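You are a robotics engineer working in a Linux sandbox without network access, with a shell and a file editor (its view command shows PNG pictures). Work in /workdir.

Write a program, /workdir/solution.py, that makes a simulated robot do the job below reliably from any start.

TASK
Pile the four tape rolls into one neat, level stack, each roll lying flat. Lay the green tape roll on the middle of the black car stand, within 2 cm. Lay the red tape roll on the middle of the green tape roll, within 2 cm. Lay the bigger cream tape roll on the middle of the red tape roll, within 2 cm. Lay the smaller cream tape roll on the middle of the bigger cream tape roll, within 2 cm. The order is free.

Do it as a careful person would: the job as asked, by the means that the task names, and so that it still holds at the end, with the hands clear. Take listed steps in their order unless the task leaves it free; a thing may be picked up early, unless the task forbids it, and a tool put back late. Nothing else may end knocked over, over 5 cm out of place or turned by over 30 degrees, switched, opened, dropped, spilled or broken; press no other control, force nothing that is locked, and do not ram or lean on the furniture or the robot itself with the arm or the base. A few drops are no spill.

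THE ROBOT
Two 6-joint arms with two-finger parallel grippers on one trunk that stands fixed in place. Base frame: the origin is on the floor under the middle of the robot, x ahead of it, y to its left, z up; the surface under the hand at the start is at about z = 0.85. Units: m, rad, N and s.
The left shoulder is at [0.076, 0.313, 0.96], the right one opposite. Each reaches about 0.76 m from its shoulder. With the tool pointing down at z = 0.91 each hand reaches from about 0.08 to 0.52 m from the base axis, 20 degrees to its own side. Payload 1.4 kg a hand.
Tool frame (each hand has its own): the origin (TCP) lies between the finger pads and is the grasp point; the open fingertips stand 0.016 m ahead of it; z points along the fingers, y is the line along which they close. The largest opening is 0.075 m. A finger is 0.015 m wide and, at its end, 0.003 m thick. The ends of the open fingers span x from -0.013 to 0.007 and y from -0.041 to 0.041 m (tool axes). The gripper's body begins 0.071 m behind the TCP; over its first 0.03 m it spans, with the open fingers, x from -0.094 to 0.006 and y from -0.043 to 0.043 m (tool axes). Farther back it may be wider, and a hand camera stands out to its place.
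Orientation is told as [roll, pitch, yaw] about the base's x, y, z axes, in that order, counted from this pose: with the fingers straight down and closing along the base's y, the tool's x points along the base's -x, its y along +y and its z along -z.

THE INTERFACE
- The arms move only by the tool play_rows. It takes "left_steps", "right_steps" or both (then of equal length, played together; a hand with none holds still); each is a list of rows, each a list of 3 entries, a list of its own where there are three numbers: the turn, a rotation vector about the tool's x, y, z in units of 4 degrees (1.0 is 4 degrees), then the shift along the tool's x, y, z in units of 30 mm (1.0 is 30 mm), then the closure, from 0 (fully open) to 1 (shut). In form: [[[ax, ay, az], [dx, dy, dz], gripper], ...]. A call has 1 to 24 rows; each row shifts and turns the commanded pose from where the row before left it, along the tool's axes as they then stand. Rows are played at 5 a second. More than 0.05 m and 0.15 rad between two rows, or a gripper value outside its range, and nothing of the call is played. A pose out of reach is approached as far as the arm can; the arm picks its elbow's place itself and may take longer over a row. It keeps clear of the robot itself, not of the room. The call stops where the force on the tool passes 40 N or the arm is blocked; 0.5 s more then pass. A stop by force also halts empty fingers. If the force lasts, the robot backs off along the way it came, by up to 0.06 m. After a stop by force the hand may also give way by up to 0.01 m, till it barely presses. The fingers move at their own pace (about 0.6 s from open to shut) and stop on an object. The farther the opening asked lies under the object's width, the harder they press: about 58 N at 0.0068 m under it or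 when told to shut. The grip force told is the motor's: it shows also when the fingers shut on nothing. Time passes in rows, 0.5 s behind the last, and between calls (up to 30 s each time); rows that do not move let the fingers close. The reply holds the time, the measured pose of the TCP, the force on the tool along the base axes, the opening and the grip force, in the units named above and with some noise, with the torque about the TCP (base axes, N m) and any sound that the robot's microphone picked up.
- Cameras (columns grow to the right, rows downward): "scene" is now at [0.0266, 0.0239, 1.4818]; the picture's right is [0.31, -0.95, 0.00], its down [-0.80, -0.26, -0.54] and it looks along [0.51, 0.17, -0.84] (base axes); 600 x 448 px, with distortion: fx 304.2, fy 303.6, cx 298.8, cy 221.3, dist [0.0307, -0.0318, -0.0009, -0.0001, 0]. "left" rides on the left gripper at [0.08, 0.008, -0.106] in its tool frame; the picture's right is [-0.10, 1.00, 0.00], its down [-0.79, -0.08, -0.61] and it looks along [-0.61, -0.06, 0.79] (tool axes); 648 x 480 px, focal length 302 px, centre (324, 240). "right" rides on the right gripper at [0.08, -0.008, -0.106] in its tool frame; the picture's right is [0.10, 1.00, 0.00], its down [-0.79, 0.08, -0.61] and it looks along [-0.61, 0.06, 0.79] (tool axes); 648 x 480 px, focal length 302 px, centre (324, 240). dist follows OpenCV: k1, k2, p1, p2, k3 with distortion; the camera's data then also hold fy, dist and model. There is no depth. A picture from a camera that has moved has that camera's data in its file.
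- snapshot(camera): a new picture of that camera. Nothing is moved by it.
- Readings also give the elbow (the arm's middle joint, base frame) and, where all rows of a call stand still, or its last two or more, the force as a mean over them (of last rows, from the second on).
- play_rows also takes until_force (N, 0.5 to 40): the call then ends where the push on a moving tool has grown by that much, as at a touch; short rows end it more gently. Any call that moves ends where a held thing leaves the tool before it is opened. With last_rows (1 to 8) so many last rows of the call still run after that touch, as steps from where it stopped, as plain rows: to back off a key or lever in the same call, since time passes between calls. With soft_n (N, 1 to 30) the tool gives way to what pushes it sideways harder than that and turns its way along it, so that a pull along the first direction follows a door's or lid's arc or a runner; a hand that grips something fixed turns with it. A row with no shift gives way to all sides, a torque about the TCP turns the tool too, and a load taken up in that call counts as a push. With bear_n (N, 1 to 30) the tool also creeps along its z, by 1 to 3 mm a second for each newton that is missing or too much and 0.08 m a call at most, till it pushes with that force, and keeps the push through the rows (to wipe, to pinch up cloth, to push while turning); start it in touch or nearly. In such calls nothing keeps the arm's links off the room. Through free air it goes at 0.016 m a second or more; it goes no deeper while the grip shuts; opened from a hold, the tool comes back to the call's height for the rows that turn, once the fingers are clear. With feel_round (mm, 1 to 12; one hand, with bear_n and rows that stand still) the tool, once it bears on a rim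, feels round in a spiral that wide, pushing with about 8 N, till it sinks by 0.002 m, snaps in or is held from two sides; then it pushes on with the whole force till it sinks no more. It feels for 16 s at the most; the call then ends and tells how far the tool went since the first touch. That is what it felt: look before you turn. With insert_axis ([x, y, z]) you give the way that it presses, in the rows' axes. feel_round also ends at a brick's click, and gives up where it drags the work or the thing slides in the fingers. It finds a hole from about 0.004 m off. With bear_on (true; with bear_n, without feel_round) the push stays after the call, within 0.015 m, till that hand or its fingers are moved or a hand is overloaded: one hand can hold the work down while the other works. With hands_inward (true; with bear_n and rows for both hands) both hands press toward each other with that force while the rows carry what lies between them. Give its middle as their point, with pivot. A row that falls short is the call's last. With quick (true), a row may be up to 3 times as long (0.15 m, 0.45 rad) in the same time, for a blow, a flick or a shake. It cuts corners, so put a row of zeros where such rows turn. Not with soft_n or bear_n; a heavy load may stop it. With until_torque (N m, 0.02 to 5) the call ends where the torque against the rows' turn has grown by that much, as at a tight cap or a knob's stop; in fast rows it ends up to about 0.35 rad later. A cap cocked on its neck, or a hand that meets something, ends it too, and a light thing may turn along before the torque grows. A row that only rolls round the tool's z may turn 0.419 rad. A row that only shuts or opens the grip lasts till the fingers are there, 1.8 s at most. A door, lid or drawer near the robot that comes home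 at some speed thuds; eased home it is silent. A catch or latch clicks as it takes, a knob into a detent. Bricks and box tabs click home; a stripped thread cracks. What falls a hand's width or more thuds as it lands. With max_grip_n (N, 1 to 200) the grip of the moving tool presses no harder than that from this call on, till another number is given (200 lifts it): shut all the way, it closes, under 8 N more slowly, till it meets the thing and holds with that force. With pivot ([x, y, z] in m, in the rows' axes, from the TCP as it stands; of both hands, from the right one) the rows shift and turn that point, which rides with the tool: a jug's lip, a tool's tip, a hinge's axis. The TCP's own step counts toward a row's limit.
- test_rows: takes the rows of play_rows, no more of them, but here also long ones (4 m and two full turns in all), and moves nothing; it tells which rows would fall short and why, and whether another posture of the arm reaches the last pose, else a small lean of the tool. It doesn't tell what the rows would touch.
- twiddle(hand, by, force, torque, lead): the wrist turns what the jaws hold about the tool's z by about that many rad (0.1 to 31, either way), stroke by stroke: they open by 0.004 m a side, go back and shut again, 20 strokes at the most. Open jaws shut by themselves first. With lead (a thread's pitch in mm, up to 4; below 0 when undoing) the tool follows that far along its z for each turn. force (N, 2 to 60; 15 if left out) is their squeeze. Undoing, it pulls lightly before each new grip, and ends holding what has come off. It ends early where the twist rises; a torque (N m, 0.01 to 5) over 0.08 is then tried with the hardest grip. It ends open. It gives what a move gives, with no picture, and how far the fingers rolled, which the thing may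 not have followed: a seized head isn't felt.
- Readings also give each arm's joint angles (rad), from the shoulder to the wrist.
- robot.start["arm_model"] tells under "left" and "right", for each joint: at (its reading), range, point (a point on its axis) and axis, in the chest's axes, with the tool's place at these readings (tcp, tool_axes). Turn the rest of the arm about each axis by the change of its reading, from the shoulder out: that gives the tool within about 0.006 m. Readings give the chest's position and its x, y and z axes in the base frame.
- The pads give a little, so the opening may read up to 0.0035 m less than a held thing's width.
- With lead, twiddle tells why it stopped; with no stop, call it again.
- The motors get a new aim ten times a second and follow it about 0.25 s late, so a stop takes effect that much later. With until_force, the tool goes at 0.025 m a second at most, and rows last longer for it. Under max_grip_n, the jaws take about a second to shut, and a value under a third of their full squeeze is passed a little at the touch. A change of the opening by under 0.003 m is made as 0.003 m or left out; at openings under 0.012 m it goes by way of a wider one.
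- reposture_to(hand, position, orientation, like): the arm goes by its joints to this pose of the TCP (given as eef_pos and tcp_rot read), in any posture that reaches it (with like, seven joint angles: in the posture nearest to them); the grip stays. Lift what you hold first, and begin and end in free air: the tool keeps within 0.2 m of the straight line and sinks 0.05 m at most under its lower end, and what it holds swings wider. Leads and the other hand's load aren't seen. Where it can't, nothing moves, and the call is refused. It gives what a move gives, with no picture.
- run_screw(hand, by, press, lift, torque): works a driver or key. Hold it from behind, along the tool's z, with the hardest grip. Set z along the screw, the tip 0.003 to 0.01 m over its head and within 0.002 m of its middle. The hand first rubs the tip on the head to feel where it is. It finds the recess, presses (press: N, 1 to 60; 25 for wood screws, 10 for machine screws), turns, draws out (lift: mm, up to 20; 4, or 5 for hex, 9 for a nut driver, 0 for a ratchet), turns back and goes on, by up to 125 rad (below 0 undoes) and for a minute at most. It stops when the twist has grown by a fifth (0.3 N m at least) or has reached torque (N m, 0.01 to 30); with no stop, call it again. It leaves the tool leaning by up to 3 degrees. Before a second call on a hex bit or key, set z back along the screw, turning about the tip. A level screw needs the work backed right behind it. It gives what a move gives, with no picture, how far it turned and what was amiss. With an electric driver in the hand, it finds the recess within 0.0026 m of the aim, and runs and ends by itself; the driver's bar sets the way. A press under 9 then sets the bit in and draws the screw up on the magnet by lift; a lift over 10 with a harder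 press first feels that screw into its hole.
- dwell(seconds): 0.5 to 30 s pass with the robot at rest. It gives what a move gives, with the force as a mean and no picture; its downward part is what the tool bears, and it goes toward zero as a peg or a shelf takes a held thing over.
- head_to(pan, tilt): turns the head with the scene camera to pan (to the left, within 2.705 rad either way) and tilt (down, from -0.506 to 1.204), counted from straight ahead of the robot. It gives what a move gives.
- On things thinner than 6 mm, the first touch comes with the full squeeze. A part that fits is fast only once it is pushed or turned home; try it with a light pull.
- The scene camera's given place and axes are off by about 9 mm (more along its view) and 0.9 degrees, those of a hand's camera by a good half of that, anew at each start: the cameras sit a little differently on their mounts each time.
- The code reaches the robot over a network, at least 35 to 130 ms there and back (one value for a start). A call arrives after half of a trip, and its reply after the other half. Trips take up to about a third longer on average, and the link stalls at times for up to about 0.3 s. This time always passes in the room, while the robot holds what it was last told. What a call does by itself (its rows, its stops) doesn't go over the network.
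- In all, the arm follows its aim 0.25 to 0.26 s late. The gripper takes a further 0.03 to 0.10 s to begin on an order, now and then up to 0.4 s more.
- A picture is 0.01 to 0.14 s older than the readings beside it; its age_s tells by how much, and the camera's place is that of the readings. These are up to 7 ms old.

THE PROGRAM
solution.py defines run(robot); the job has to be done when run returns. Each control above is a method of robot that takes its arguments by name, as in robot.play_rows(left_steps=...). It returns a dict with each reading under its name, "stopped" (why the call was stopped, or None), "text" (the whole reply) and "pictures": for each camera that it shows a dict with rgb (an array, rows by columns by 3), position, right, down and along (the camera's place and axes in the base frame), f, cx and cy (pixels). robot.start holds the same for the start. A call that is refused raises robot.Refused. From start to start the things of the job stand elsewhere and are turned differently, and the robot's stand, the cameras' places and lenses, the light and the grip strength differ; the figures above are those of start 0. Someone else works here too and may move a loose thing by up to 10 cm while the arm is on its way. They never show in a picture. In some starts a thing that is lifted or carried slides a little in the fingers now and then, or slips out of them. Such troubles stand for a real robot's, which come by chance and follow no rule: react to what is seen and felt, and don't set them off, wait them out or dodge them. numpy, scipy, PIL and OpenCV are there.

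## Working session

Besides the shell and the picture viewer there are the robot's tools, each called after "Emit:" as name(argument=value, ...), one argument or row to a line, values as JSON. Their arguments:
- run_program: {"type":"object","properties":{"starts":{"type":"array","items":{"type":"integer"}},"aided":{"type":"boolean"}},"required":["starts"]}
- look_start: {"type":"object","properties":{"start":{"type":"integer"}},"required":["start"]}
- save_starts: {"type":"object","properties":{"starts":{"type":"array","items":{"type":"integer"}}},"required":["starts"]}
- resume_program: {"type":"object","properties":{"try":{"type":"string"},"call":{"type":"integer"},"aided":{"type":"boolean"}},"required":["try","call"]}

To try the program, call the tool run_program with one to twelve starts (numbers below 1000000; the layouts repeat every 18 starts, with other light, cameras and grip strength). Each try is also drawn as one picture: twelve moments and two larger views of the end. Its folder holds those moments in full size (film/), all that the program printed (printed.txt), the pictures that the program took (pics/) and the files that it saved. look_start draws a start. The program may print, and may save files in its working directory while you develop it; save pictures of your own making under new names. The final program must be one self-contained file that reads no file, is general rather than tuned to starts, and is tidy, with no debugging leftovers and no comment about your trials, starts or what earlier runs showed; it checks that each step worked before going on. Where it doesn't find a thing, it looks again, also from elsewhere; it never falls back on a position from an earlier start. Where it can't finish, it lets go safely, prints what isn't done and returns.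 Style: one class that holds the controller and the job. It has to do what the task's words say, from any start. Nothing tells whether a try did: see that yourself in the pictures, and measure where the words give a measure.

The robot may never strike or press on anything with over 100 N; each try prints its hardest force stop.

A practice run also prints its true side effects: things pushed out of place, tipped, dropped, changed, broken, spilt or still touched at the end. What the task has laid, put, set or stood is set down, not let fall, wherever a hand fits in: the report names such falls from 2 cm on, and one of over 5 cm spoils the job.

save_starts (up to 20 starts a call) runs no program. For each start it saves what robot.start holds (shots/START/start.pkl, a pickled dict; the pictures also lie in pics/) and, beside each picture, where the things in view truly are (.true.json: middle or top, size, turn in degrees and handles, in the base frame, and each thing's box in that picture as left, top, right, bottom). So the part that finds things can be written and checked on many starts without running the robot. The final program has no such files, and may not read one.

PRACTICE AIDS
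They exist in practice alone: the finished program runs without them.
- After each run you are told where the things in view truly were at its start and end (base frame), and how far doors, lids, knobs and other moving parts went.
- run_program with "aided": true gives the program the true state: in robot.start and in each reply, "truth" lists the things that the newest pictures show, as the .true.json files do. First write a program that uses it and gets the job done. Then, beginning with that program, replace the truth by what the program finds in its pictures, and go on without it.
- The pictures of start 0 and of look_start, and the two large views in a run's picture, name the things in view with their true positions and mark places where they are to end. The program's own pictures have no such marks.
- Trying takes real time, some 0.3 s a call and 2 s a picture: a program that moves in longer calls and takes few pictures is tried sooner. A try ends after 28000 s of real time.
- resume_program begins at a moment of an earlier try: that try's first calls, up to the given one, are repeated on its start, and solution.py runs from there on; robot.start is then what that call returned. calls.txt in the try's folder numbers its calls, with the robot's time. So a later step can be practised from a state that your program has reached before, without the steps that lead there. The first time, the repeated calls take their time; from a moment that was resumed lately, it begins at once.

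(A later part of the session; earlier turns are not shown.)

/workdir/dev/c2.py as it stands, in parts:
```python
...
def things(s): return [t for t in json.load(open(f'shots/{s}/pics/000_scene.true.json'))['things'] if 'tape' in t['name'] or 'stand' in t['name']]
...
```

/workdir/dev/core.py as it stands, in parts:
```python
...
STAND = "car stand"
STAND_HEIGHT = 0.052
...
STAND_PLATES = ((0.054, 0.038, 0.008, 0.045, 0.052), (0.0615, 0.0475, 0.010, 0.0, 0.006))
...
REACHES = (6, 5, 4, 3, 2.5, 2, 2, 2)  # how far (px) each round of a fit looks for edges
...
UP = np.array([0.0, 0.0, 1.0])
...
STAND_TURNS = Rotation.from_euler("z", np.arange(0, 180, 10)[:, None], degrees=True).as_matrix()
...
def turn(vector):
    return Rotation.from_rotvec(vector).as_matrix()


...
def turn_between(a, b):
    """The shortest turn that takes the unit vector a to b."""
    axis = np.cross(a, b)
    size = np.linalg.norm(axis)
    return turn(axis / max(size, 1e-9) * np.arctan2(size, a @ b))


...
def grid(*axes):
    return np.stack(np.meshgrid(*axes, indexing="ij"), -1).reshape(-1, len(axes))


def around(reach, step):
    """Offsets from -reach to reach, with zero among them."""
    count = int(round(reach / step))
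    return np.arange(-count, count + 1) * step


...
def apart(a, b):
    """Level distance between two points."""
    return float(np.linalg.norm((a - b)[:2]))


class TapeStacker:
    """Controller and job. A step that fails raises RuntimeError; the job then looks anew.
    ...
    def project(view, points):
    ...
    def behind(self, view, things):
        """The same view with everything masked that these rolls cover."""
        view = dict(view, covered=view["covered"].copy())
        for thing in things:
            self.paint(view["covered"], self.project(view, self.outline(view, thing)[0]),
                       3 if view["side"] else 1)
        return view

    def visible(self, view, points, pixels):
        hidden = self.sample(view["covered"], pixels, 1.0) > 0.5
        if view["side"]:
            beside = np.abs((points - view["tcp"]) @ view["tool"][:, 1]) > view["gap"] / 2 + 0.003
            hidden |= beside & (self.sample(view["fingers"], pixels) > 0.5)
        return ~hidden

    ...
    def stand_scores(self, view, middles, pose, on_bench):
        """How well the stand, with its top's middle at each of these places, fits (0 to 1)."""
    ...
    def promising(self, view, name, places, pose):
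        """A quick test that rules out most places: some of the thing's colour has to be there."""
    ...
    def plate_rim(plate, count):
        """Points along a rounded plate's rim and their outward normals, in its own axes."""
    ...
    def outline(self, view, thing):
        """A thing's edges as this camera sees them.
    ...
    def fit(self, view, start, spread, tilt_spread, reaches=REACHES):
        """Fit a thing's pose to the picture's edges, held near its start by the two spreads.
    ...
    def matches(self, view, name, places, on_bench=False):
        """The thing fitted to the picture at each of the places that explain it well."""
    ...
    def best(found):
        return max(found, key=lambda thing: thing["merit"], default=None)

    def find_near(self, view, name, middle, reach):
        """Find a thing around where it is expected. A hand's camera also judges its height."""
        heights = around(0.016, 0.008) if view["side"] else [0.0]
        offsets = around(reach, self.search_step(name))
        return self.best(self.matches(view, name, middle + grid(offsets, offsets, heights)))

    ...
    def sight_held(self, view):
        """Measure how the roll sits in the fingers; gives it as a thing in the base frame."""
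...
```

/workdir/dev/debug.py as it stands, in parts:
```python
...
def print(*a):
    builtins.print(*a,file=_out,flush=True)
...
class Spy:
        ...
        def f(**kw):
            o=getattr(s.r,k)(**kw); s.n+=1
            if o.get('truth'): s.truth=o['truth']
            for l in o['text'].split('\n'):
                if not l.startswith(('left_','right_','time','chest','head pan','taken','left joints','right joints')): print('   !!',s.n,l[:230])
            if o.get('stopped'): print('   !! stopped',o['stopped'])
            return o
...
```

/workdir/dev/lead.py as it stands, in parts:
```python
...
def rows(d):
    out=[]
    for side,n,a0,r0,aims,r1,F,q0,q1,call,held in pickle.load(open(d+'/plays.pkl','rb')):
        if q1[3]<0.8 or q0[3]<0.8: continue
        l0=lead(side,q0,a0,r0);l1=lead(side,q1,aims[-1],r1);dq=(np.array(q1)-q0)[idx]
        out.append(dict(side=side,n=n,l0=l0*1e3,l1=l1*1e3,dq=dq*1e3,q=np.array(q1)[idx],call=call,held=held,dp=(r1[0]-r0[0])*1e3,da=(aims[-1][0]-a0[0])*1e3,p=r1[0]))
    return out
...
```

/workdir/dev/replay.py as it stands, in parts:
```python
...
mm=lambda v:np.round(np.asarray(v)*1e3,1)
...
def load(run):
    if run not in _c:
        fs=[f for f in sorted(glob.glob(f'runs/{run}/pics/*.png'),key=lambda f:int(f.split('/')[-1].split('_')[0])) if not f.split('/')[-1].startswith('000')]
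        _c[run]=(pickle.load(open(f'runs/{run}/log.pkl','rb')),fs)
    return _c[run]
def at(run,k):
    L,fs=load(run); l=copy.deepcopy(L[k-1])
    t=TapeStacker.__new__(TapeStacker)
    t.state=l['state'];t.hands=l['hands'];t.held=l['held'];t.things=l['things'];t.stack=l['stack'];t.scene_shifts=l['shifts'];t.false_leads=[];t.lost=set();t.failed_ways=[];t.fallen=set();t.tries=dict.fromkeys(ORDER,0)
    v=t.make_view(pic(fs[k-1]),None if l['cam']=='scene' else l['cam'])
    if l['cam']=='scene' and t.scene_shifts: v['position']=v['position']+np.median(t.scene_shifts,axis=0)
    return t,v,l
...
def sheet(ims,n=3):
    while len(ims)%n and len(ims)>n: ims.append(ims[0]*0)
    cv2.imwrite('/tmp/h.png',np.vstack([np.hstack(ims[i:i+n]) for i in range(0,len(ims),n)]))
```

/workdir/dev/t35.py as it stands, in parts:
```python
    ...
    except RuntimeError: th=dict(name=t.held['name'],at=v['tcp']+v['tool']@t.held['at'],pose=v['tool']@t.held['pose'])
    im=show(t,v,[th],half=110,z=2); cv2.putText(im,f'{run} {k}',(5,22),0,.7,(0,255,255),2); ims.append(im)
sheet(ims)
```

View /tmp/h.png

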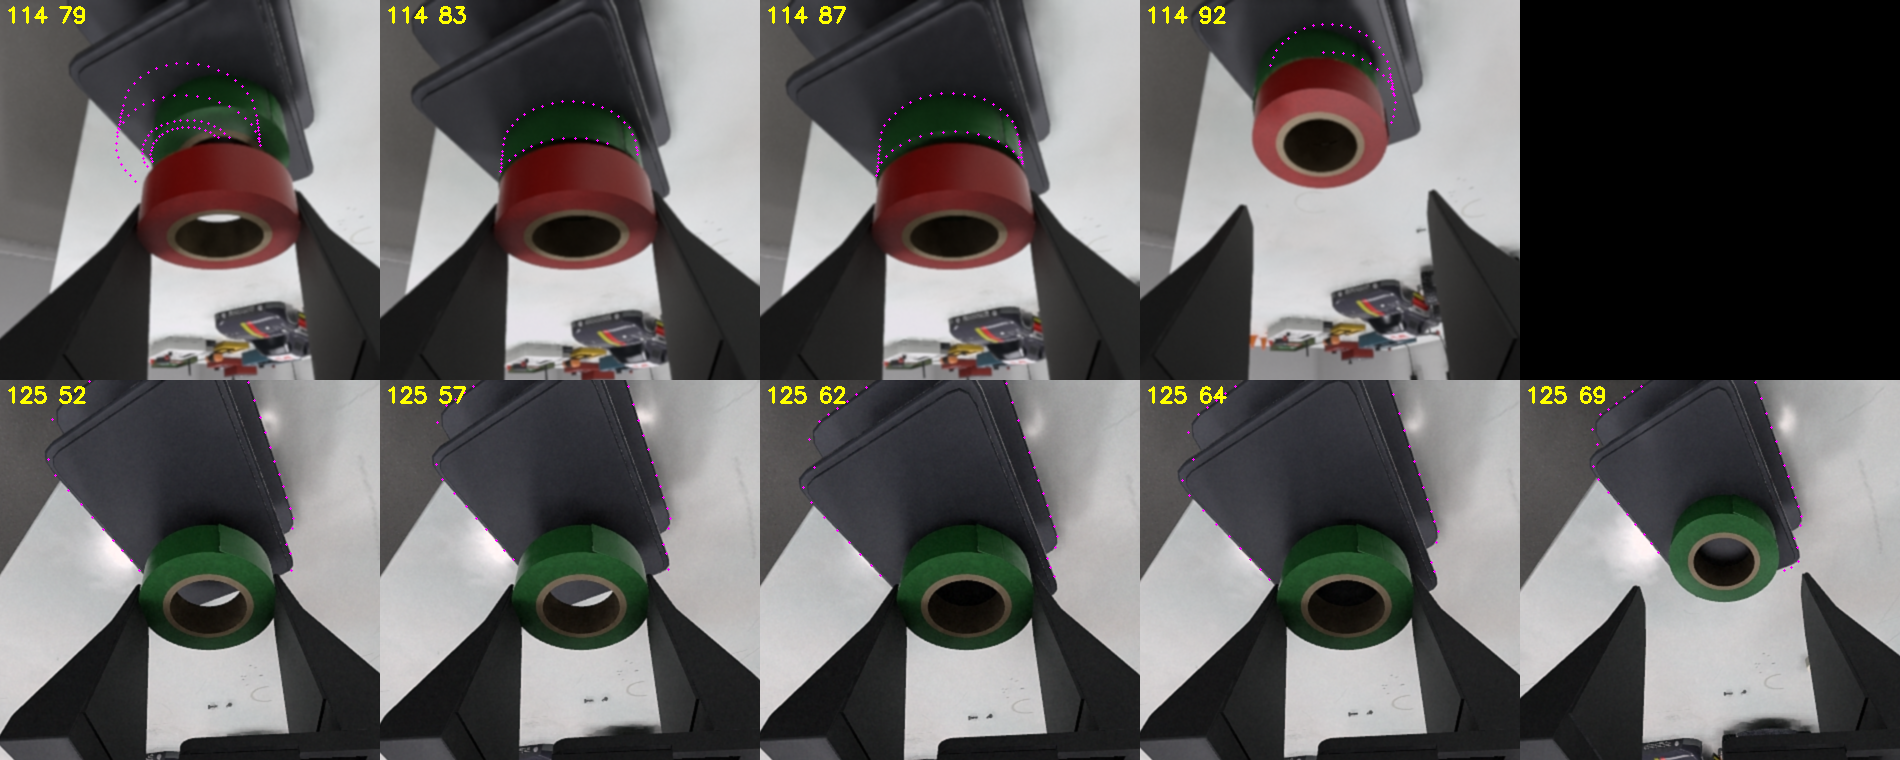

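```bash
cd /workdir && cat > dev/t39.py <<'E'
exec(open('dev/replay.py').read())
import os
cases=[]
for run in sorted(os.listdir('runs')):
    if not os.path.exists(f'runs/{run}/log.pkl') or int(run[:3])<12: continue
    L,fs=load(run)
    if len(L)!=len(fs): continue
    for k,l in enumerate(L,1):
        if l['held'] and l['cam']==l['held']['side'] and l['held']['name']=='green roll' and l['truth']:
            s=l['cam']
            if apart(np.array(l['state'][s+'_eef_pos']),l['things'][STAND]['at'])>0.05: continue
            T=[np.array(t['centre']) for ll in L[:k+1] if ll['truth'] for t in ll['truth'] if 'stand' in t['name']]
            if not T: continue
            cases.append((run,k,T[-1]))
pickle.dump(cases,open('/tmp/stand_cases.pkl','wb')); print(len(cases))
E
python3 dev/t39.py
cat > dev/t40.py <<'E'
exec(open('dev/replay.py').read())
cases=pickle.load(open('/tmp/stand_cases.pkl','rb'))
E=[]
for run,k,T in cases:
    t,v,l=at(run,k); r=t.sight_held(v); vb=t.behind(v,[r]); kn=t.things[STAND]
    offsets=around(0.045,0.007)
    F=t.matches(vb,STAND,kn['at']+grid(offsets,offsets,around(0.016,0.008))); b=t.best(F)
    e=apart(b['at'],T) if b else 9; E.append(e)
    if e>0.010: print(run,k,'rough' if kn.get('rough') else '','known err',mm(kn['at']-T)[:2],'h %.0f'%((r['at'][2]-0.9115)*1e3),' | '.join(f"{mm(f['at']-T-UP*0.026)} sc{f['score']:.2f} su{f['support']:.2f} sh{f['shown']:.2f}" for f in F))
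print(len(E),np.percentile(np.array(E)*1e3,[50,75,90,95,99]).round(1))
E
time python3 dev/t40.py
```

```text
169
014_start14 8 rough known err [  0.6 -18.6] h 78 [ -1.2 -13.8   6.1] sc0.78 su0.88 sh0.56
014_start14 12  known err [ 1.  -9.7] h 14 [ -1.3 -11.9   6.8] sc0.75 su0.93 sh0.57 | [ -1.3 -12.    6.8] sc0.58 su0.93 sh0.57
014_start14 13  known err [ -1.4 -11.9] h 10 [ -1.2 -11.4   6.9] sc0.75 su0.90 sh0.56
014_start14 14  known err [ -1.2 -11.4] h 9 [ -0.9 -11.5   7.2] sc0.77 su0.91 sh0.58 | [ -0.9 -11.6   7.2] sc0.64 su0.91 sh0.58
014_start15 7 rough known err [-5.2 -6.5] h 76 [-5.  -9.9  6.1] sc0.90 su0.97 sh0.61 | [-5.2 -9.7  6.4] sc0.85 su0.97 sh0.61
014_start32 6 rough known err [ 1.9 -5.1] h 77 [ -2.1 -12.5   4.8] sc0.84 su0.94 sh0.65 | [ -2.2 -12.5   4.8] sc0.75 su0.94 sh0.65
014_start32 7  known err [ -3.4 -11.7] h 26 [ -0.6 -10.9   6.5] sc0.85 su0.91 sh0.61
014_start32 8  known err [ -4.3 -11. ] h 13 [ -0.3 -10.9   5.8] sc0.80 su0.91 sh0.60
014_start33 6 rough known err [  7.1 -15.8] h 71 [  3.9 -10.8  -4. ] sc1.00 su0.97 sh0.70 | [  3.9 -10.8  -4. ] sc0.86 su0.97 sh0.70 | [  3.9 -10.8  -4.1] sc0.70 su0.97 sh0.70
014_start33 7  known err [  4.8 -10.4] h 20 [  5.2 -10.2  -4. ] sc1.00 su0.98 sh0.73 | [-0.8 -8.1 10. ] sc0.74 su0.56 sh0.74 | [ 24.8 -18.3  -4.4] sc0.63 su0.87 sh0.56 | [ 15.6 -14.8  17.7] sc0.62 su0.74 sh0.53
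014_start35 13  known err [ 1.5 -5.7] h 12 [-9.8 -2.4  3. ] sc0.62 su0.60 sh0.52 | [-25.5   1.9   2.6] sc0.54 su0.62 sh0.45
014_start50 10 rough known err [-0.1 -8. ] h 76 [  0.4 -11.6   5. ] sc0.79 su0.93 sh0.57 | [  0.2 -11.5   5.2] sc0.67 su0.93 sh0.56
014_start50 12  known err [-0.5 -9.1] h 9 [ -0.9 -10.    5.6] sc0.74 su0.93 sh0.57
015_start19 12 rough known err [-6.6 15.1] h 42 [-1.7 11.2  6.4] sc0.85 su0.97 sh0.51 | [-1.9 11.1  6.7] sc0.80 su0.94 sh0.51 | [  9.5   8.8 -11.5] sc0.54 su0.74 sh0.51 | [  2.1  16.9 -15.8] sc0.45 su0.66 sh0.52
015_start19 14  known err [0.4 9.1] h 30 [ 0.5 10.7  5.6] sc0.80 su0.94 sh0.53
015_start19 15  known err [ 0.3 10.5] h 13 [-0.7 12.2  5.2] sc0.94 su0.95 sh0.58 | [-0.5 12.3  5.1] sc0.84 su0.95 sh0.58 | [-0.7 12.2  5.2] sc0.55 su0.95 sh0.58
015_start19 16  known err [-0.7 12.2] h 12 [-0.9 12.5  5.4] sc0.95 su0.95 sh0.57 | [-0.7 12.6  5.2] sc0.80 su0.95 sh0.57
015_start19 17  known err [-0.8 12.5] h 7 [-1.  13.2  4.7] sc0.94 su0.95 sh0.56 | [ 3.7 11.1 -2.9] sc0.74 su0.75 sh0.58
015_start20 15 rough known err [ -6.1 -10.6] h 84 [ -1.  -11.2   3.7] sc0.84 su0.82 sh0.65 | [ -0.9 -11.7   3.2] sc0.64 su0.84 sh0.65 | [ -1.  -10.8   4.2] sc0.57 su0.82 sh0.65
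015_start23 15  known err [-3.3  9.9] h 27 [-4.7 12.3  3. ] sc0.79 su0.86 sh0.65 | [-5.  11.2  3.7] sc0.78 su0.83 sh0.65 | [-4.8 12.2  3.1] sc0.50 su0.86 sh0.65
015_start23 16  known err [-4.8 11.5] h 9 [-5.2 12.4  2.6] sc0.84 su0.88 sh0.62 | [ 12.9   9.7 -22.5] sc0.59 su0.61 sh0.62
015_start23 17  known err [-5.2 12.3] h 7 [-5.3 12.5  3. ] sc0.83 su0.85 sh0.62
015_start23 18  known err [-5.2 12.6] h 7 [-5.3 12.5  3. ] sc0.83 su0.90 sh0.61 | [  0.   26.4 -12.8] sc0.48 su0.70 sh0.65
019_start51 6 rough known err [-2.1 -8.8] h 48 [ -5.  -10.4   8. ] sc0.78 su0.88 sh0.44 | [-8.7 -5.4 10.5] sc0.73 su0.80 sh0.33 | [-24.2  22.   10.1] sc0.68 su0.60 sh0.35 | [-7.6 -6.5  8.8] sc0.66 su0.80 sh0.35
019_start51 7  known err [-5.  -8.4] h 30 [-5.  -8.7  9.2] sc0.80 su0.96 sh0.50 | [-5.1 -8.6  9.5] sc0.69 su0.96 sh0.50
019_start51 8  known err [-5.  -9.1] h 15 [ -3.9 -10.5   7.3] sc0.85 su0.93 sh0.51 | [ -4.6 -10.    8.3] sc0.74 su0.97 sh0.51
019_start55 8 rough known err [ -10.7 -107.9] h 42 
019_start55 10 rough known err [ -0.3 -15.2] h 45 [-5.4 14.9  7.5] sc0.90 su0.97 sh0.64 | [-5.3 15.2  7.1] sc0.75 su1.00 sh0.64
019_start55 11  known err [-6.3 16.3] h 54 [-14.4  10.3  12.1] sc0.75 su0.60 sh0.25 | [-1.3 25.1 12.4] sc0.70 su0.60 sh0.33 | [-28.8  -5.8  12.8] sc0.69 su0.65 sh0.31 | [-30.4  -8.   12.5] sc0.63 su0.70 sh0.31
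019_start55 12  known err [-14.5  10.2] h 35 [-6.8 16.2  9.9] sc0.79 su0.97 sh0.51 | [-7.1 16.  10.3] sc0.77 su0.97 sh0.51
019_start55 13  known err [-5.2 14.8] h 32 [-27.8 -11.9  11.8] sc0.70 su0.60 sh0.30 | [-17.7  -0.6  11.4] sc0.70 su0.60 sh0.28 | [-5.9 11.8 10.1] sc0.65 su0.75 sh0.27
019_start55 14  known err [-4.1 13. ] h 17 [-18.   -0.9  12.2] sc0.70 su0.68 sh0.35 | [-4.7 14.3 11.8] sc0.67 su0.86 sh0.45 | [-4.8 14.2 12. ] sc0.54 su0.86 sh0.45
019_start59 8  known err [-4.4 10.3] h 26 [-4.5 11.8  4.1] sc0.78 su0.89 sh0.67 | [-4.6 11.7  4.3] sc0.61 su0.87 sh0.67
019_start59 9  known err [-4.5 12. ] h 10 [-4.6 12.1  3. ] sc0.74 su0.89 sh0.64 | [-4.7 12.1  3.1] sc0.71 su0.89 sh0.64
019_start68 8 rough known err [-2.2 -4.7] h 47 [ -0.6 -11.7   5.3] sc0.79 su0.88 sh0.56 | [  7.  -38.1 -14.7] sc0.65 su0.57 sh0.64
019_start68 10  known err [ -0.9 -10.1] h 28 [ -0.6 -10.6   5.5] sc0.80 su0.90 sh0.56 | [  5.5 -32.9 -12.8] sc0.60 su0.64 sh0.63
019_start68 11  known err [-0.6 -9.8] h 13 [-1.2 -4.8  7.2] sc0.78 su0.75 sh0.56 | [ -0.3 -10.2   5.7] sc0.72 su0.91 sh0.58
025_start122 7 rough known err [ 3.8 -5.4] h 47 [ -0.4 -11.9   5.5] sc0.87 su0.93 sh0.63
025_start122 8  known err [ -1.3 -11.3] h 28 [  0.  -11.7   6.5] sc0.88 su0.94 sh0.64 | [ -0.  -11.6   6.5] sc0.80 su0.94 sh0.64
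025_start122 9  known err [ -0.  -11.6] h 13 [  0.7 -11.3   5.9] sc0.85 su0.92 sh0.67 | [  0.8 -11.3   5.8] sc0.80 su0.92 sh0.67 | [ 24.1  -1.5 -10. ] sc0.54 su0.55 sh0.69
025_start125 7 rough known err [-1.4 -1.4] h 46 [ 18.9 -14.1   3.5] sc0.61 su0.70 sh0.56 | [-18.6  -1.8   4.6] sc0.51 su0.72 sh0.45
169 [ 6.3 10.  12.3 13.5 19.5]
real	0m39.168s
user	0m39.233s
sys	0m0.104s
```

```bash
cd /workdir && cat > dev/t41.py <<'E'
exec(open('dev/replay.py').read())
ims=[]
for run,k in (('025_start125',7),('019_start55',11),('019_start55',13),('019_start55',14),('014_start35',13),('019_start51',6)):
    t,v,l=at(run,k); r=t.sight_held(v); vb=t.behind(v,[r]); kn=t.things[STAND]
    offsets=around(0.045,0.007)
    F=sorted(t.matches(vb,STAND,kn['at']+grid(offsets,offsets,around(0.016,0.008))),key=lambda f:-f['merit'])
    im=np.clip(v['image'][...,::-1]*230,0,255).astype(np.uint8)
    for th,col in zip([F[0],kn],[(255,0,255),(0,255,255)]):
        P=t.outline(v,th)[0];u=t.project(v,P);ok=t.visible(vb,P[None],u[None])[0]
        for x in u[ok]: cv2.circle(im,tuple(np.round(x).astype(int).tolist()),2,col,-1)
    cv2.putText(im,f'{run} {k}',(5,400),0,.7,(0,255,255),2); ims.append(im[:410])
sheet(ims)
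E
python3 dev/t41.py
```

```text
(no output)
```

View /tmp/h.png

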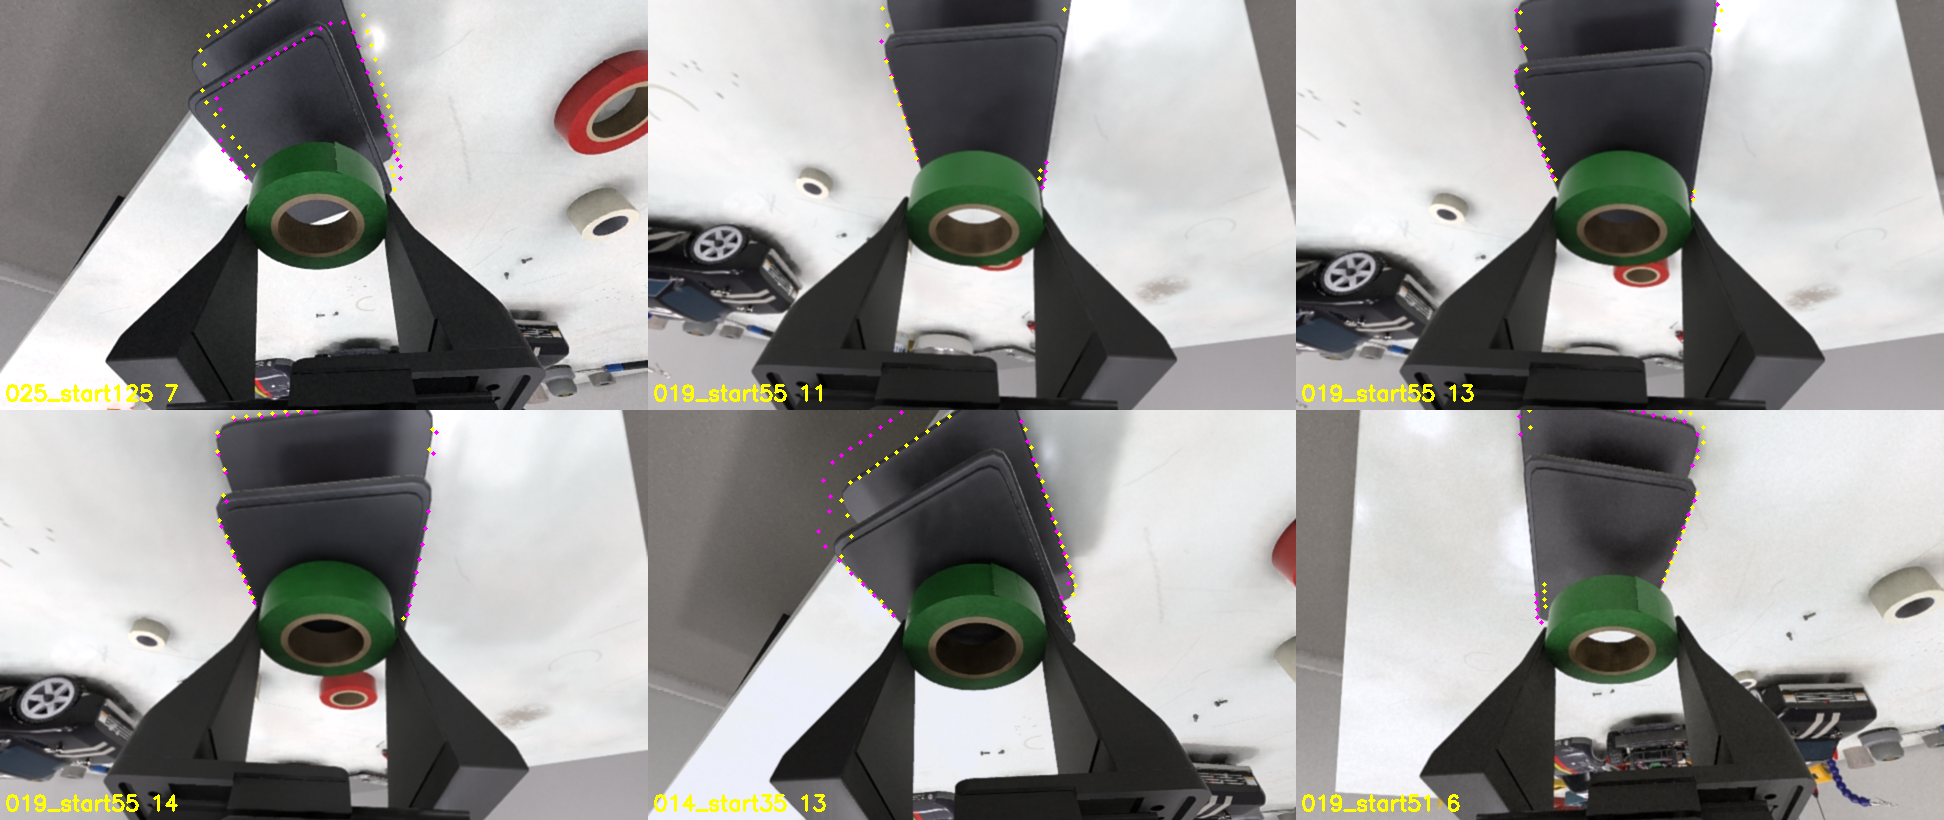

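```bash
cd /workdir && cat > dev/t42.py <<'E'
exec(open('dev/replay.py').read())
cases=pickle.load(open('/tmp/stand_cases.pkl','rb'))
ims=[];prof=[]
seen=set()
for run,k,T in cases[::-1]:
    if run in seen: continue
    seen.add(run)
    t,v,l=at(run,k); r=t.sight_held(v); vb=t.behind(v,[r]); s=t.fit(vb,t.things[STAND],0.004,0.012)
    if s['support']<0.85: continue
    eye=(v['position']-s['at'])@s['pose']
    rim,nor=t.plate_rim(STAND_PLATES[0],14); f=((eye-rim)*nor).sum(1)>0
    W=lambda P:s['at']+P@s['pose'].T
    im=np.clip(v['image'][...,::-1]*520,0,255).astype(np.uint8)
    c=t.project(v,W(rim[f])).mean(0).astype(int); c=np.clip(c,[80,50],[568,430])
    im=cv2.resize(im[c[1]-50:c[1]+50,c[0]-80:c[0]+80],None,fx=3,fy=3,interpolation=cv2.INTER_CUBIC)
    for dz,col in ((0,(255,0,255)),(-0.007,(0,255,255))):
        for x in (t.project(v,W(rim[f][::3]+UP*dz))-c+[80.5,50.5])*3-0.5: cv2.circle(im,tuple(np.round(x).astype(int).tolist()),1,col,-1)
    cv2.putText(im,f'{run} {k}',(5,290),0,.6,(0,255,255),1); ims.append(im)
sheet(ims[:16],4)
E
python3 dev/t42.py
```

```text
(no output)
```

View /tmp/h.png

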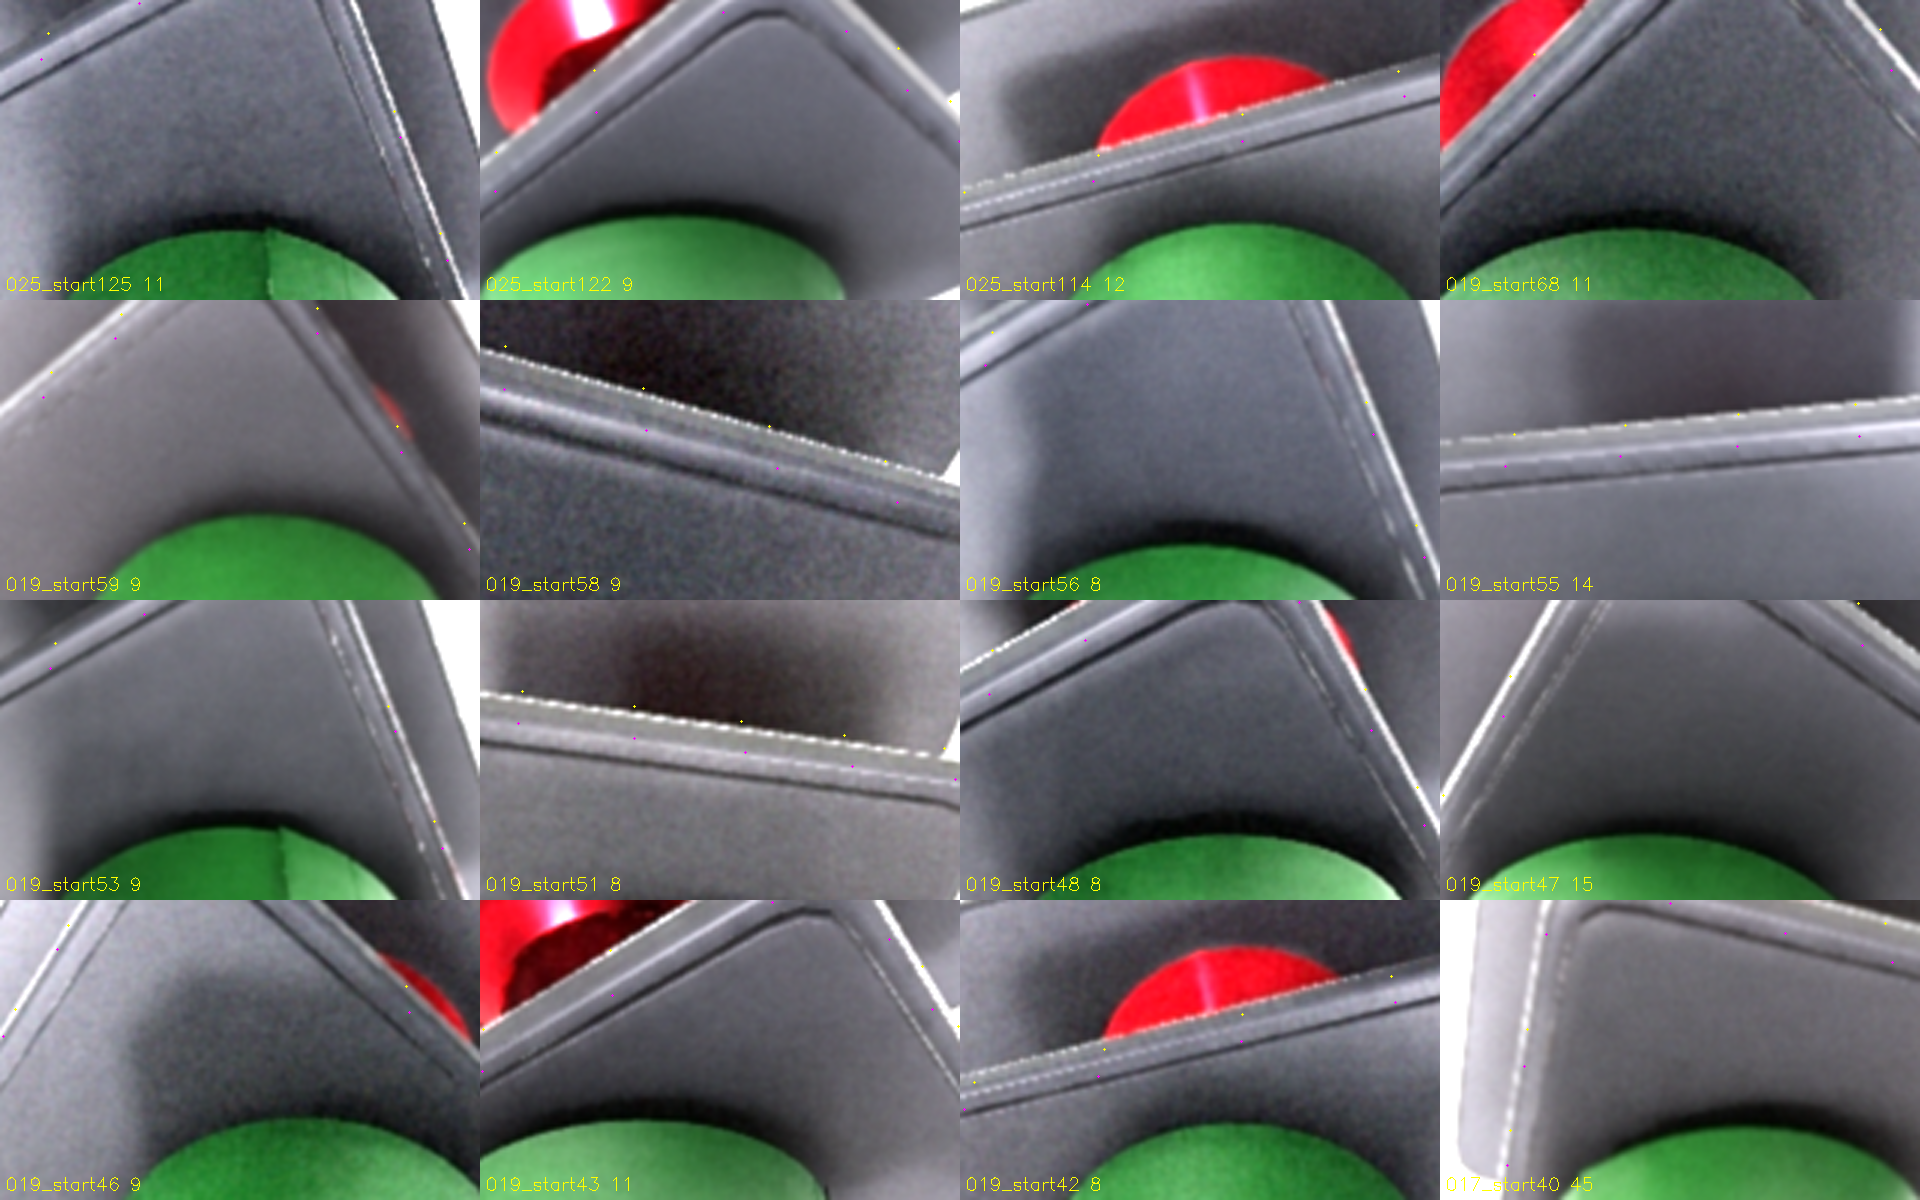

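```bash
cd /workdir && cat > dev/t43.py <<'E'
exec(open('dev/replay.py').read())
cases=pickle.load(open('/tmp/stand_cases.pkl','rb'))
old=TapeStacker.stand_edges
def make(sign):
    def stand_edges(self, eye):
        parts=old(self,eye)
        if np.linalg.norm(eye)<0.4:
            plate,other=STAND_PLATES
            rim,normals=self.plate_rim(plate,14)
            facing=((eye-rim)*normals).sum(1)>0
            rim=rim+UP*(plate[3]-STAND_HEIGHT)
            shows=np.ones(len(rim),bool)
            for level in other[3:]:
                share=(level-STAND_HEIGHT-eye[2])/(rim[:,2:]-eye[2])
                shows&=(np.abs(eye+share*(rim-eye))[:,:2]>np.add(other[:2],0.003)).any(1)
            m=facing&~shows
            parts.append((rim[m],-normals[m],np.cross(UP,normals[m]),sign))
        return parts
    return stand_edges
if __name__=='__main__':
  TapeStacker.stand_edges=make(1)
  ref={}
  for run,k,T in cases:
    t,v,l=at(run,k); r=t.sight_held(v); vb=t.behind(v,[r]); kn=t.things[STAND]
    if apart(kn['at'],T)>0.04: continue
    F=[t.fit(vb,dict(kn,at=kn['at']+o),0.012,0.04,(16,13,10,8)+REACHES) for o in grid(around(0.012,0.012),around(0.012,0.012),[0.0])]
    F=[t.fit(vb,f,0.012,0.04) for f in sorted(F,key=lambda f:-f['support']*f['shown']**.5)[:2]]
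    b=max(F,key=lambda f:f['support']*f['shown']**.5); ref[run,k]=b
  pickle.dump(ref,open('/tmp/stand_ref.pkl','wb'))
  S=np.array([b['support'] for b in ref.values()]); print(len(S),np.percentile(S,[0,2,10,50,90]).round(2))
  runs=sorted({r for r,k in ref})
  for r in runs:
      A=np.array([b['at'] for (rr,k),b in ref.items() if rr==r]); d=np.linalg.norm((A-np.median(A,0))[:,:2],axis=1)
      if d.max()>0.005: print(r,[k for rr,k in ref if rr==r],mm(d))
E
time python3 dev/t43.py
```

```text
168 [0.6  0.72 0.81 0.89 0.94]
015_start26 [13, 14, 15, 16, 17] [5.4 1.2 4.  1.2 1.5]
019_start55 [10, 11, 12, 13, 14] [29.7  2.4  2.2  3.1  1.5]
019_start58 [7, 8, 9] [5.7 0.9 0. ]
019_start59 [7, 8, 9] [5.1 0.  0.3]
025_start125 [7, 8, 9, 10, 11] [ 4.5 14.2  1.2  0.4  0.5]
real	0m52.061s
user	0m52.118s
sys	0m0.116s
```

```bash
cd /workdir && cat > dev/t44.py <<'E'
__name__='x'
exec(open('dev/t43.py').read())
ref=pickle.load(open('/tmp/stand_ref.pkl','rb'))
ref.pop(('025_start125',8))
variant=sys.argv[1]
if variant!='old': TapeStacker.stand_edges=make(int(variant))
rng=np.random.default_rng(1)
bad=[];fail=0;n=0;stuck=0;m=0;E=[]
for (run,k),b in ref.items():
    t,v0,l=at(run,k); lean0=t.hands[v0['side']]['lean']; r=t.sight_held(v0); vb0=t.behind(v0,[r])
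    up=turn_between(b['pose'][:,2],UP)
    for i in range(2):
        # disturb the wrist estimate and the expected place
        R=turn(rng.normal(0,0.025,3))@up
        v=dict(vb0,tool=R@vb0['tool'],axes=R@vb0['axes'],position=vb0['tcp']+R@(vb0['position']-vb0['tcp']))
        true=vb0['tcp']+R@(b['at']-vb0['tcp'])
        t.things[STAND]=dict(name=STAND,at=true+rng.normal(0,0.008,3),pose=turn(UP*rng.normal(0,0.05))@up@b['pose'])
        f=t.find_near(v,STAND,t.things[STAND]['at'],0.045); n+=1
        if not f: fail+=1; bad.append((run,k,'none'))
        else:
            E.append(apart(f['at'],true))
            if E[-1]>0.008: bad.append((run,k,round(E[-1]*1e3),round(f['support'],2)))
print(variant,n,'fail',fail,'wrong',len(bad)-fail,np.percentile(np.array(E)*1e3,[50,90,95,99]).round(1)); print(bad)
E
(python3 dev/t44.py old > /tmp/o1 & python3 dev/t44.py 1 > /tmp/o2; wait; python3 dev/t44.py 0 > /tmp/o3); cat /tmp/o1 /tmp/o2 /tmp/o3 | sed 's/np.float64//g'
```

```text
old 334 fail 0 wrong 9 [ 0.6  2.3  4.4 28.2]
[('019_start55', 10, 30, (0.97)), ('019_start55', 10, 32, (0.97)), ('019_start55', 11, 29, (0.6)), ('019_start55', 11, 19, (0.73)), ('019_start55', 13, 34, (0.65)), ('019_start58', 9, 13, (0.85)), ('025_start125', 7, 26, (0.7)), ('025_start125', 7, 19, (0.72)), ('025_start125', 9, 23, (0.64))]
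1 334 fail 1 wrong 10 [ 0.   4.3  5.5 27.1]
[('014_start15', 8, 20, (0.79)), ('014_start15', 10, 16, (0.66)), ('014_start32', 7, 'none'), ('014_start33', 8, 21, (0.71)), ('019_start53', 8, 15, (0.63)), ('019_start53', 9, 15, (0.66)), ('019_start55', 10, 30, (0.92)), ('019_start55', 10, 31, (0.92)), ('019_start55', 13, 34, (0.65)), ('019_start55', 13, 39, (0.6)), ('025_start125', 9, 15, (0.7))]
0 334 fail 4 wrong 8 [ 0.2  4.1  4.9 27.4]
[('014_start15', 8, 21, (0.83)), ('014_start15', 10, 'none'), ('014_start32', 7, 'none'), ('015_start28', 15, 'none'), ('016_start37', 34, 'none'), ('019_start53', 8, 15, (0.63)), ('019_start53', 9, 15, (0.66)), ('019_start55', 10, 30, (0.92)), ('019_start55', 10, 31, (0.92)), ('019_start55', 13, 34, (0.65)), ('019_start55', 13, 39, (0.6)), ('025_start125', 9, 16, (0.68))]
```

```bash
cd /workdir && cat > dev/t45.py <<'E'
__name__='x'
exec(open('dev/t43.py').read())
ref=pickle.load(open('/tmp/stand_ref.pkl','rb'))
ref.pop(('025_start125',8)); ref.pop(('019_start55',10))
new=make(1)
rng=np.random.default_rng(int(sys.argv[1]))
out=[]
def cands(self,view,places,count,sep):
    poses=STAND_TURNS; scores=np.zeros((len(poses),len(places)))
    for row,pose in zip(scores,poses):
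        part=np.arange(len(places)); part=part[self.promising(view,STAND,places[part],pose)]
        if len(part): row[part]=self.stand_scores(view,places[part],pose,False)
    turns,scores,found=scores.argmax(0),scores.max(0),[]
    while len(found)<count and scores.max()>0.3:
        b=scores.argmax(); found.append(dict(name=STAND,at=places[b],pose=poses[turns[b]],score=scores[b]))
        scores[np.linalg.norm(places-places[b],axis=1)<sep]=0
    return found
for (run,k),b in ref.items():
    t,v0,l=at(run,k); r=t.sight_held(v0); vb0=t.behind(v0,[r])
    up=turn_between(b['pose'][:,2],UP)
    R=turn(rng.normal(0,0.025,3))@up
    v=dict(vb0,tool=R@vb0['tool'],axes=R@vb0['axes'],position=vb0['tcp']+R@(vb0['position']-vb0['tcp']))
    true=vb0['tcp']+R@(b['at']-vb0['tcp'])
    kn=t.things[STAND]=dict(name=STAND,at=true+rng.normal(0,0.008,3),pose=turn(UP*rng.normal(0,0.05))@up@b['pose'])
    o=around(0.045,0.007); rows=[]
    for j,s in enumerate(cands(t,v,kn['at']+grid(o,o,around(0.016,0.008)),12,0.014)):
        TapeStacker.stand_edges=old
        f=t.fit(v,s,0.012,0.04,(16,13,10,8)+REACHES)
        TapeStacker.stand_edges=new
        g=t.fit(v,f,0.012,0.04,REACHES); h=t.fit(v,s,0.012,0.04,(16,13,10,8)+REACHES)
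        rows.append([s['score']]+[x for e in (f,g,h) for x in (apart(e['at'],true),e['support'],e['shown'],apart(e['at'],kn['at']))])
    out.append((run,k,np.array(rows)))
pickle.dump(out,open(f'/tmp/st{sys.argv[1]}.pkl','wb'))
E
time (python3 dev/t45.py 1 & python3 dev/t45.py 2; wait)
cat > dev/t46.py <<'E'
import pickle,numpy as np
D=sum((pickle.load(open(f'/tmp/st{i}.pkl','rb')) for i in (1,2)),[])
for name,c in (('old',1),('old then new',5),('new',9)):
  for n in (4,8,12):
    o=[]
    for w,ws in ((1,0),(0.3,0),(0,0),(0.3,0.3),(1,0.3)):
        bad=[];M=[]
        for run,k,A in D:
            A=A[:n]; m=w*A[:,0]+A[:,c+1]+ws*A[:,c+2]; i=m.argmax()
            if A[i,c]>0.008: bad.append((run,k))
            wrong=A[:,c]>0.008
            if wrong.any() and (~wrong).any(): M.append(m[~wrong].max()-m[wrong].max())
        o.append(f'{len(bad):2d} m{np.percentile(M,3):.2f}')
    print(name,n,o)
E
python3 dev/t46.py
```

```text
old 4 [' 4 m0.11', ' 6 m0.07', ' 6 m0.05', ' 6 m0.08', ' 5 m0.09']
old 8 [' 3 m0.17', ' 3 m0.10', ' 5 m0.06', ' 4 m0.11', ' 4 m0.17']
old 12 [' 3 m0.17', ' 3 m0.10', ' 4 m0.06', ' 3 m0.10', ' 4 m0.17']
old then new 4 [' 4 m0.14', ' 4 m0.13', ' 4 m0.11', ' 4 m0.13', ' 4 m0.18']
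old then new 8 [' 2 m0.17', ' 3 m0.13', ' 4 m0.11', ' 2 m0.15', ' 2 m0.18']
old then new 12 [' 2 m0.17', ' 3 m0.13', ' 3 m0.10', ' 2 m0.16', ' 2 m0.18']
new 4 [' 6 m0.03', ' 7 m0.04', ' 8 m0.02', ' 6 m0.09', ' 4 m0.07']
new 8 [' 4 m0.09', ' 4 m0.08', ' 5 m0.02', ' 4 m0.10', ' 3 m0.11']
new 12 [' 4 m0.09', ' 5 m0.06', ' 6 m0.02', ' 4 m0.10', ' 3 m0.11']
real	2m24.525s
user	4m42.023s
sys	0m0.297s
```

```bash
cd /workdir && python3 - <<'E'
s=open('dev/t45.py').read()
s=s.replace("12,0.014)","8,0.014)")
s=s.replace("h=t.fit(v,s,0.012,0.04,(16,13,10,8)+REACHES)","TapeStacker.stand_edges=old; h=t.fit(v,s,0.012,0.04,(16,13,10,8)); TapeStacker.stand_edges=new; h=t.fit(v,h,0.012,0.04)")
s=s.replace("apart(e['at'],kn['at']))","t.stand_scores(v,e['at'][None],e['pose'],False)[0])")
open('dev/t45.py','w').write(s)
E
time (python3 dev/t45.py 1 & python3 dev/t45.py 2; wait)
cat > dev/t46.py <<'E'
import pickle,numpy as np
D=sum((pickle.load(open(f'/tmp/st{i}.pkl','rb')) for i in (1,2)),[])
for name,c in (('old',1),('old then new',5),('wide old then new',9)):
  for n in (4,8):
    o=[]
    for w,wp,ws in ((1,0,0),(0,1,0),(0,0.5,0),(0,1,0.3),(0,0.5,0.3)):
        bad=[];M=[]
        for run,k,A in D:
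            A=A[:n]; m=w*A[:,0]+wp*A[:,c+3]+A[:,c+1]+ws*A[:,c+2]; i=m.argmax()
            if A[i,c]>0.008: bad.append((run,k,(A[:,c]<0.008).any()))
            wrong=A[:,c]>0.008
            if wrong.any() and (~wrong).any(): M.append(m[~wrong].max()-m[wrong].max())
        o.append(f'{len(bad):2d} m{np.percentile(M,3):.2f}')
    print(name,n,o,bad)
E
python3 dev/t46.py
```

```text
old 4 [' 4 m0.11', ' 4 m0.10', ' 4 m0.08', ' 6 m0.09', ' 5 m0.07'] [('014_start35', 12, np.True_), ('019_start55', 13, np.True_), ('025_start125', 7, np.True_), ('019_start55', 11, np.True_), ('019_start55', 13, np.True_)]
old 8 [' 3 m0.17', ' 1 m0.15', ' 1 m0.15', ' 2 m0.14', ' 1 m0.14'] [('019_start55', 11, np.True_)]
old then new 4 [' 4 m0.14', ' 5 m0.14', ' 4 m0.14', ' 6 m0.20', ' 4 m0.17'] [('014_start35', 12, np.True_), ('019_start55', 13, np.True_), ('025_start125', 7, np.True_), ('019_start58', 9, np.True_)]
old then new 8 [' 2 m0.17', ' 1 m0.16', ' 1 m0.14', ' 2 m0.20', ' 0 m0.18'] []
wide old then new 4 [' 5 m0.17', ' 3 m0.16', ' 4 m0.16', ' 3 m0.21', ' 4 m0.19'] [('014_start35', 12, np.False_), ('019_start55', 13, np.True_), ('025_start125', 7, np.True_), ('019_start46', 8, np.True_)]
wide old then new 8 [' 2 m0.18', ' 0 m0.15', ' 1 m0.16', ' 1 m0.21', ' 1 m0.19'] [('019_start46', 8, np.True_)]
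real	1m37.130s
user	3m10.550s
sys	0m0.267s
```

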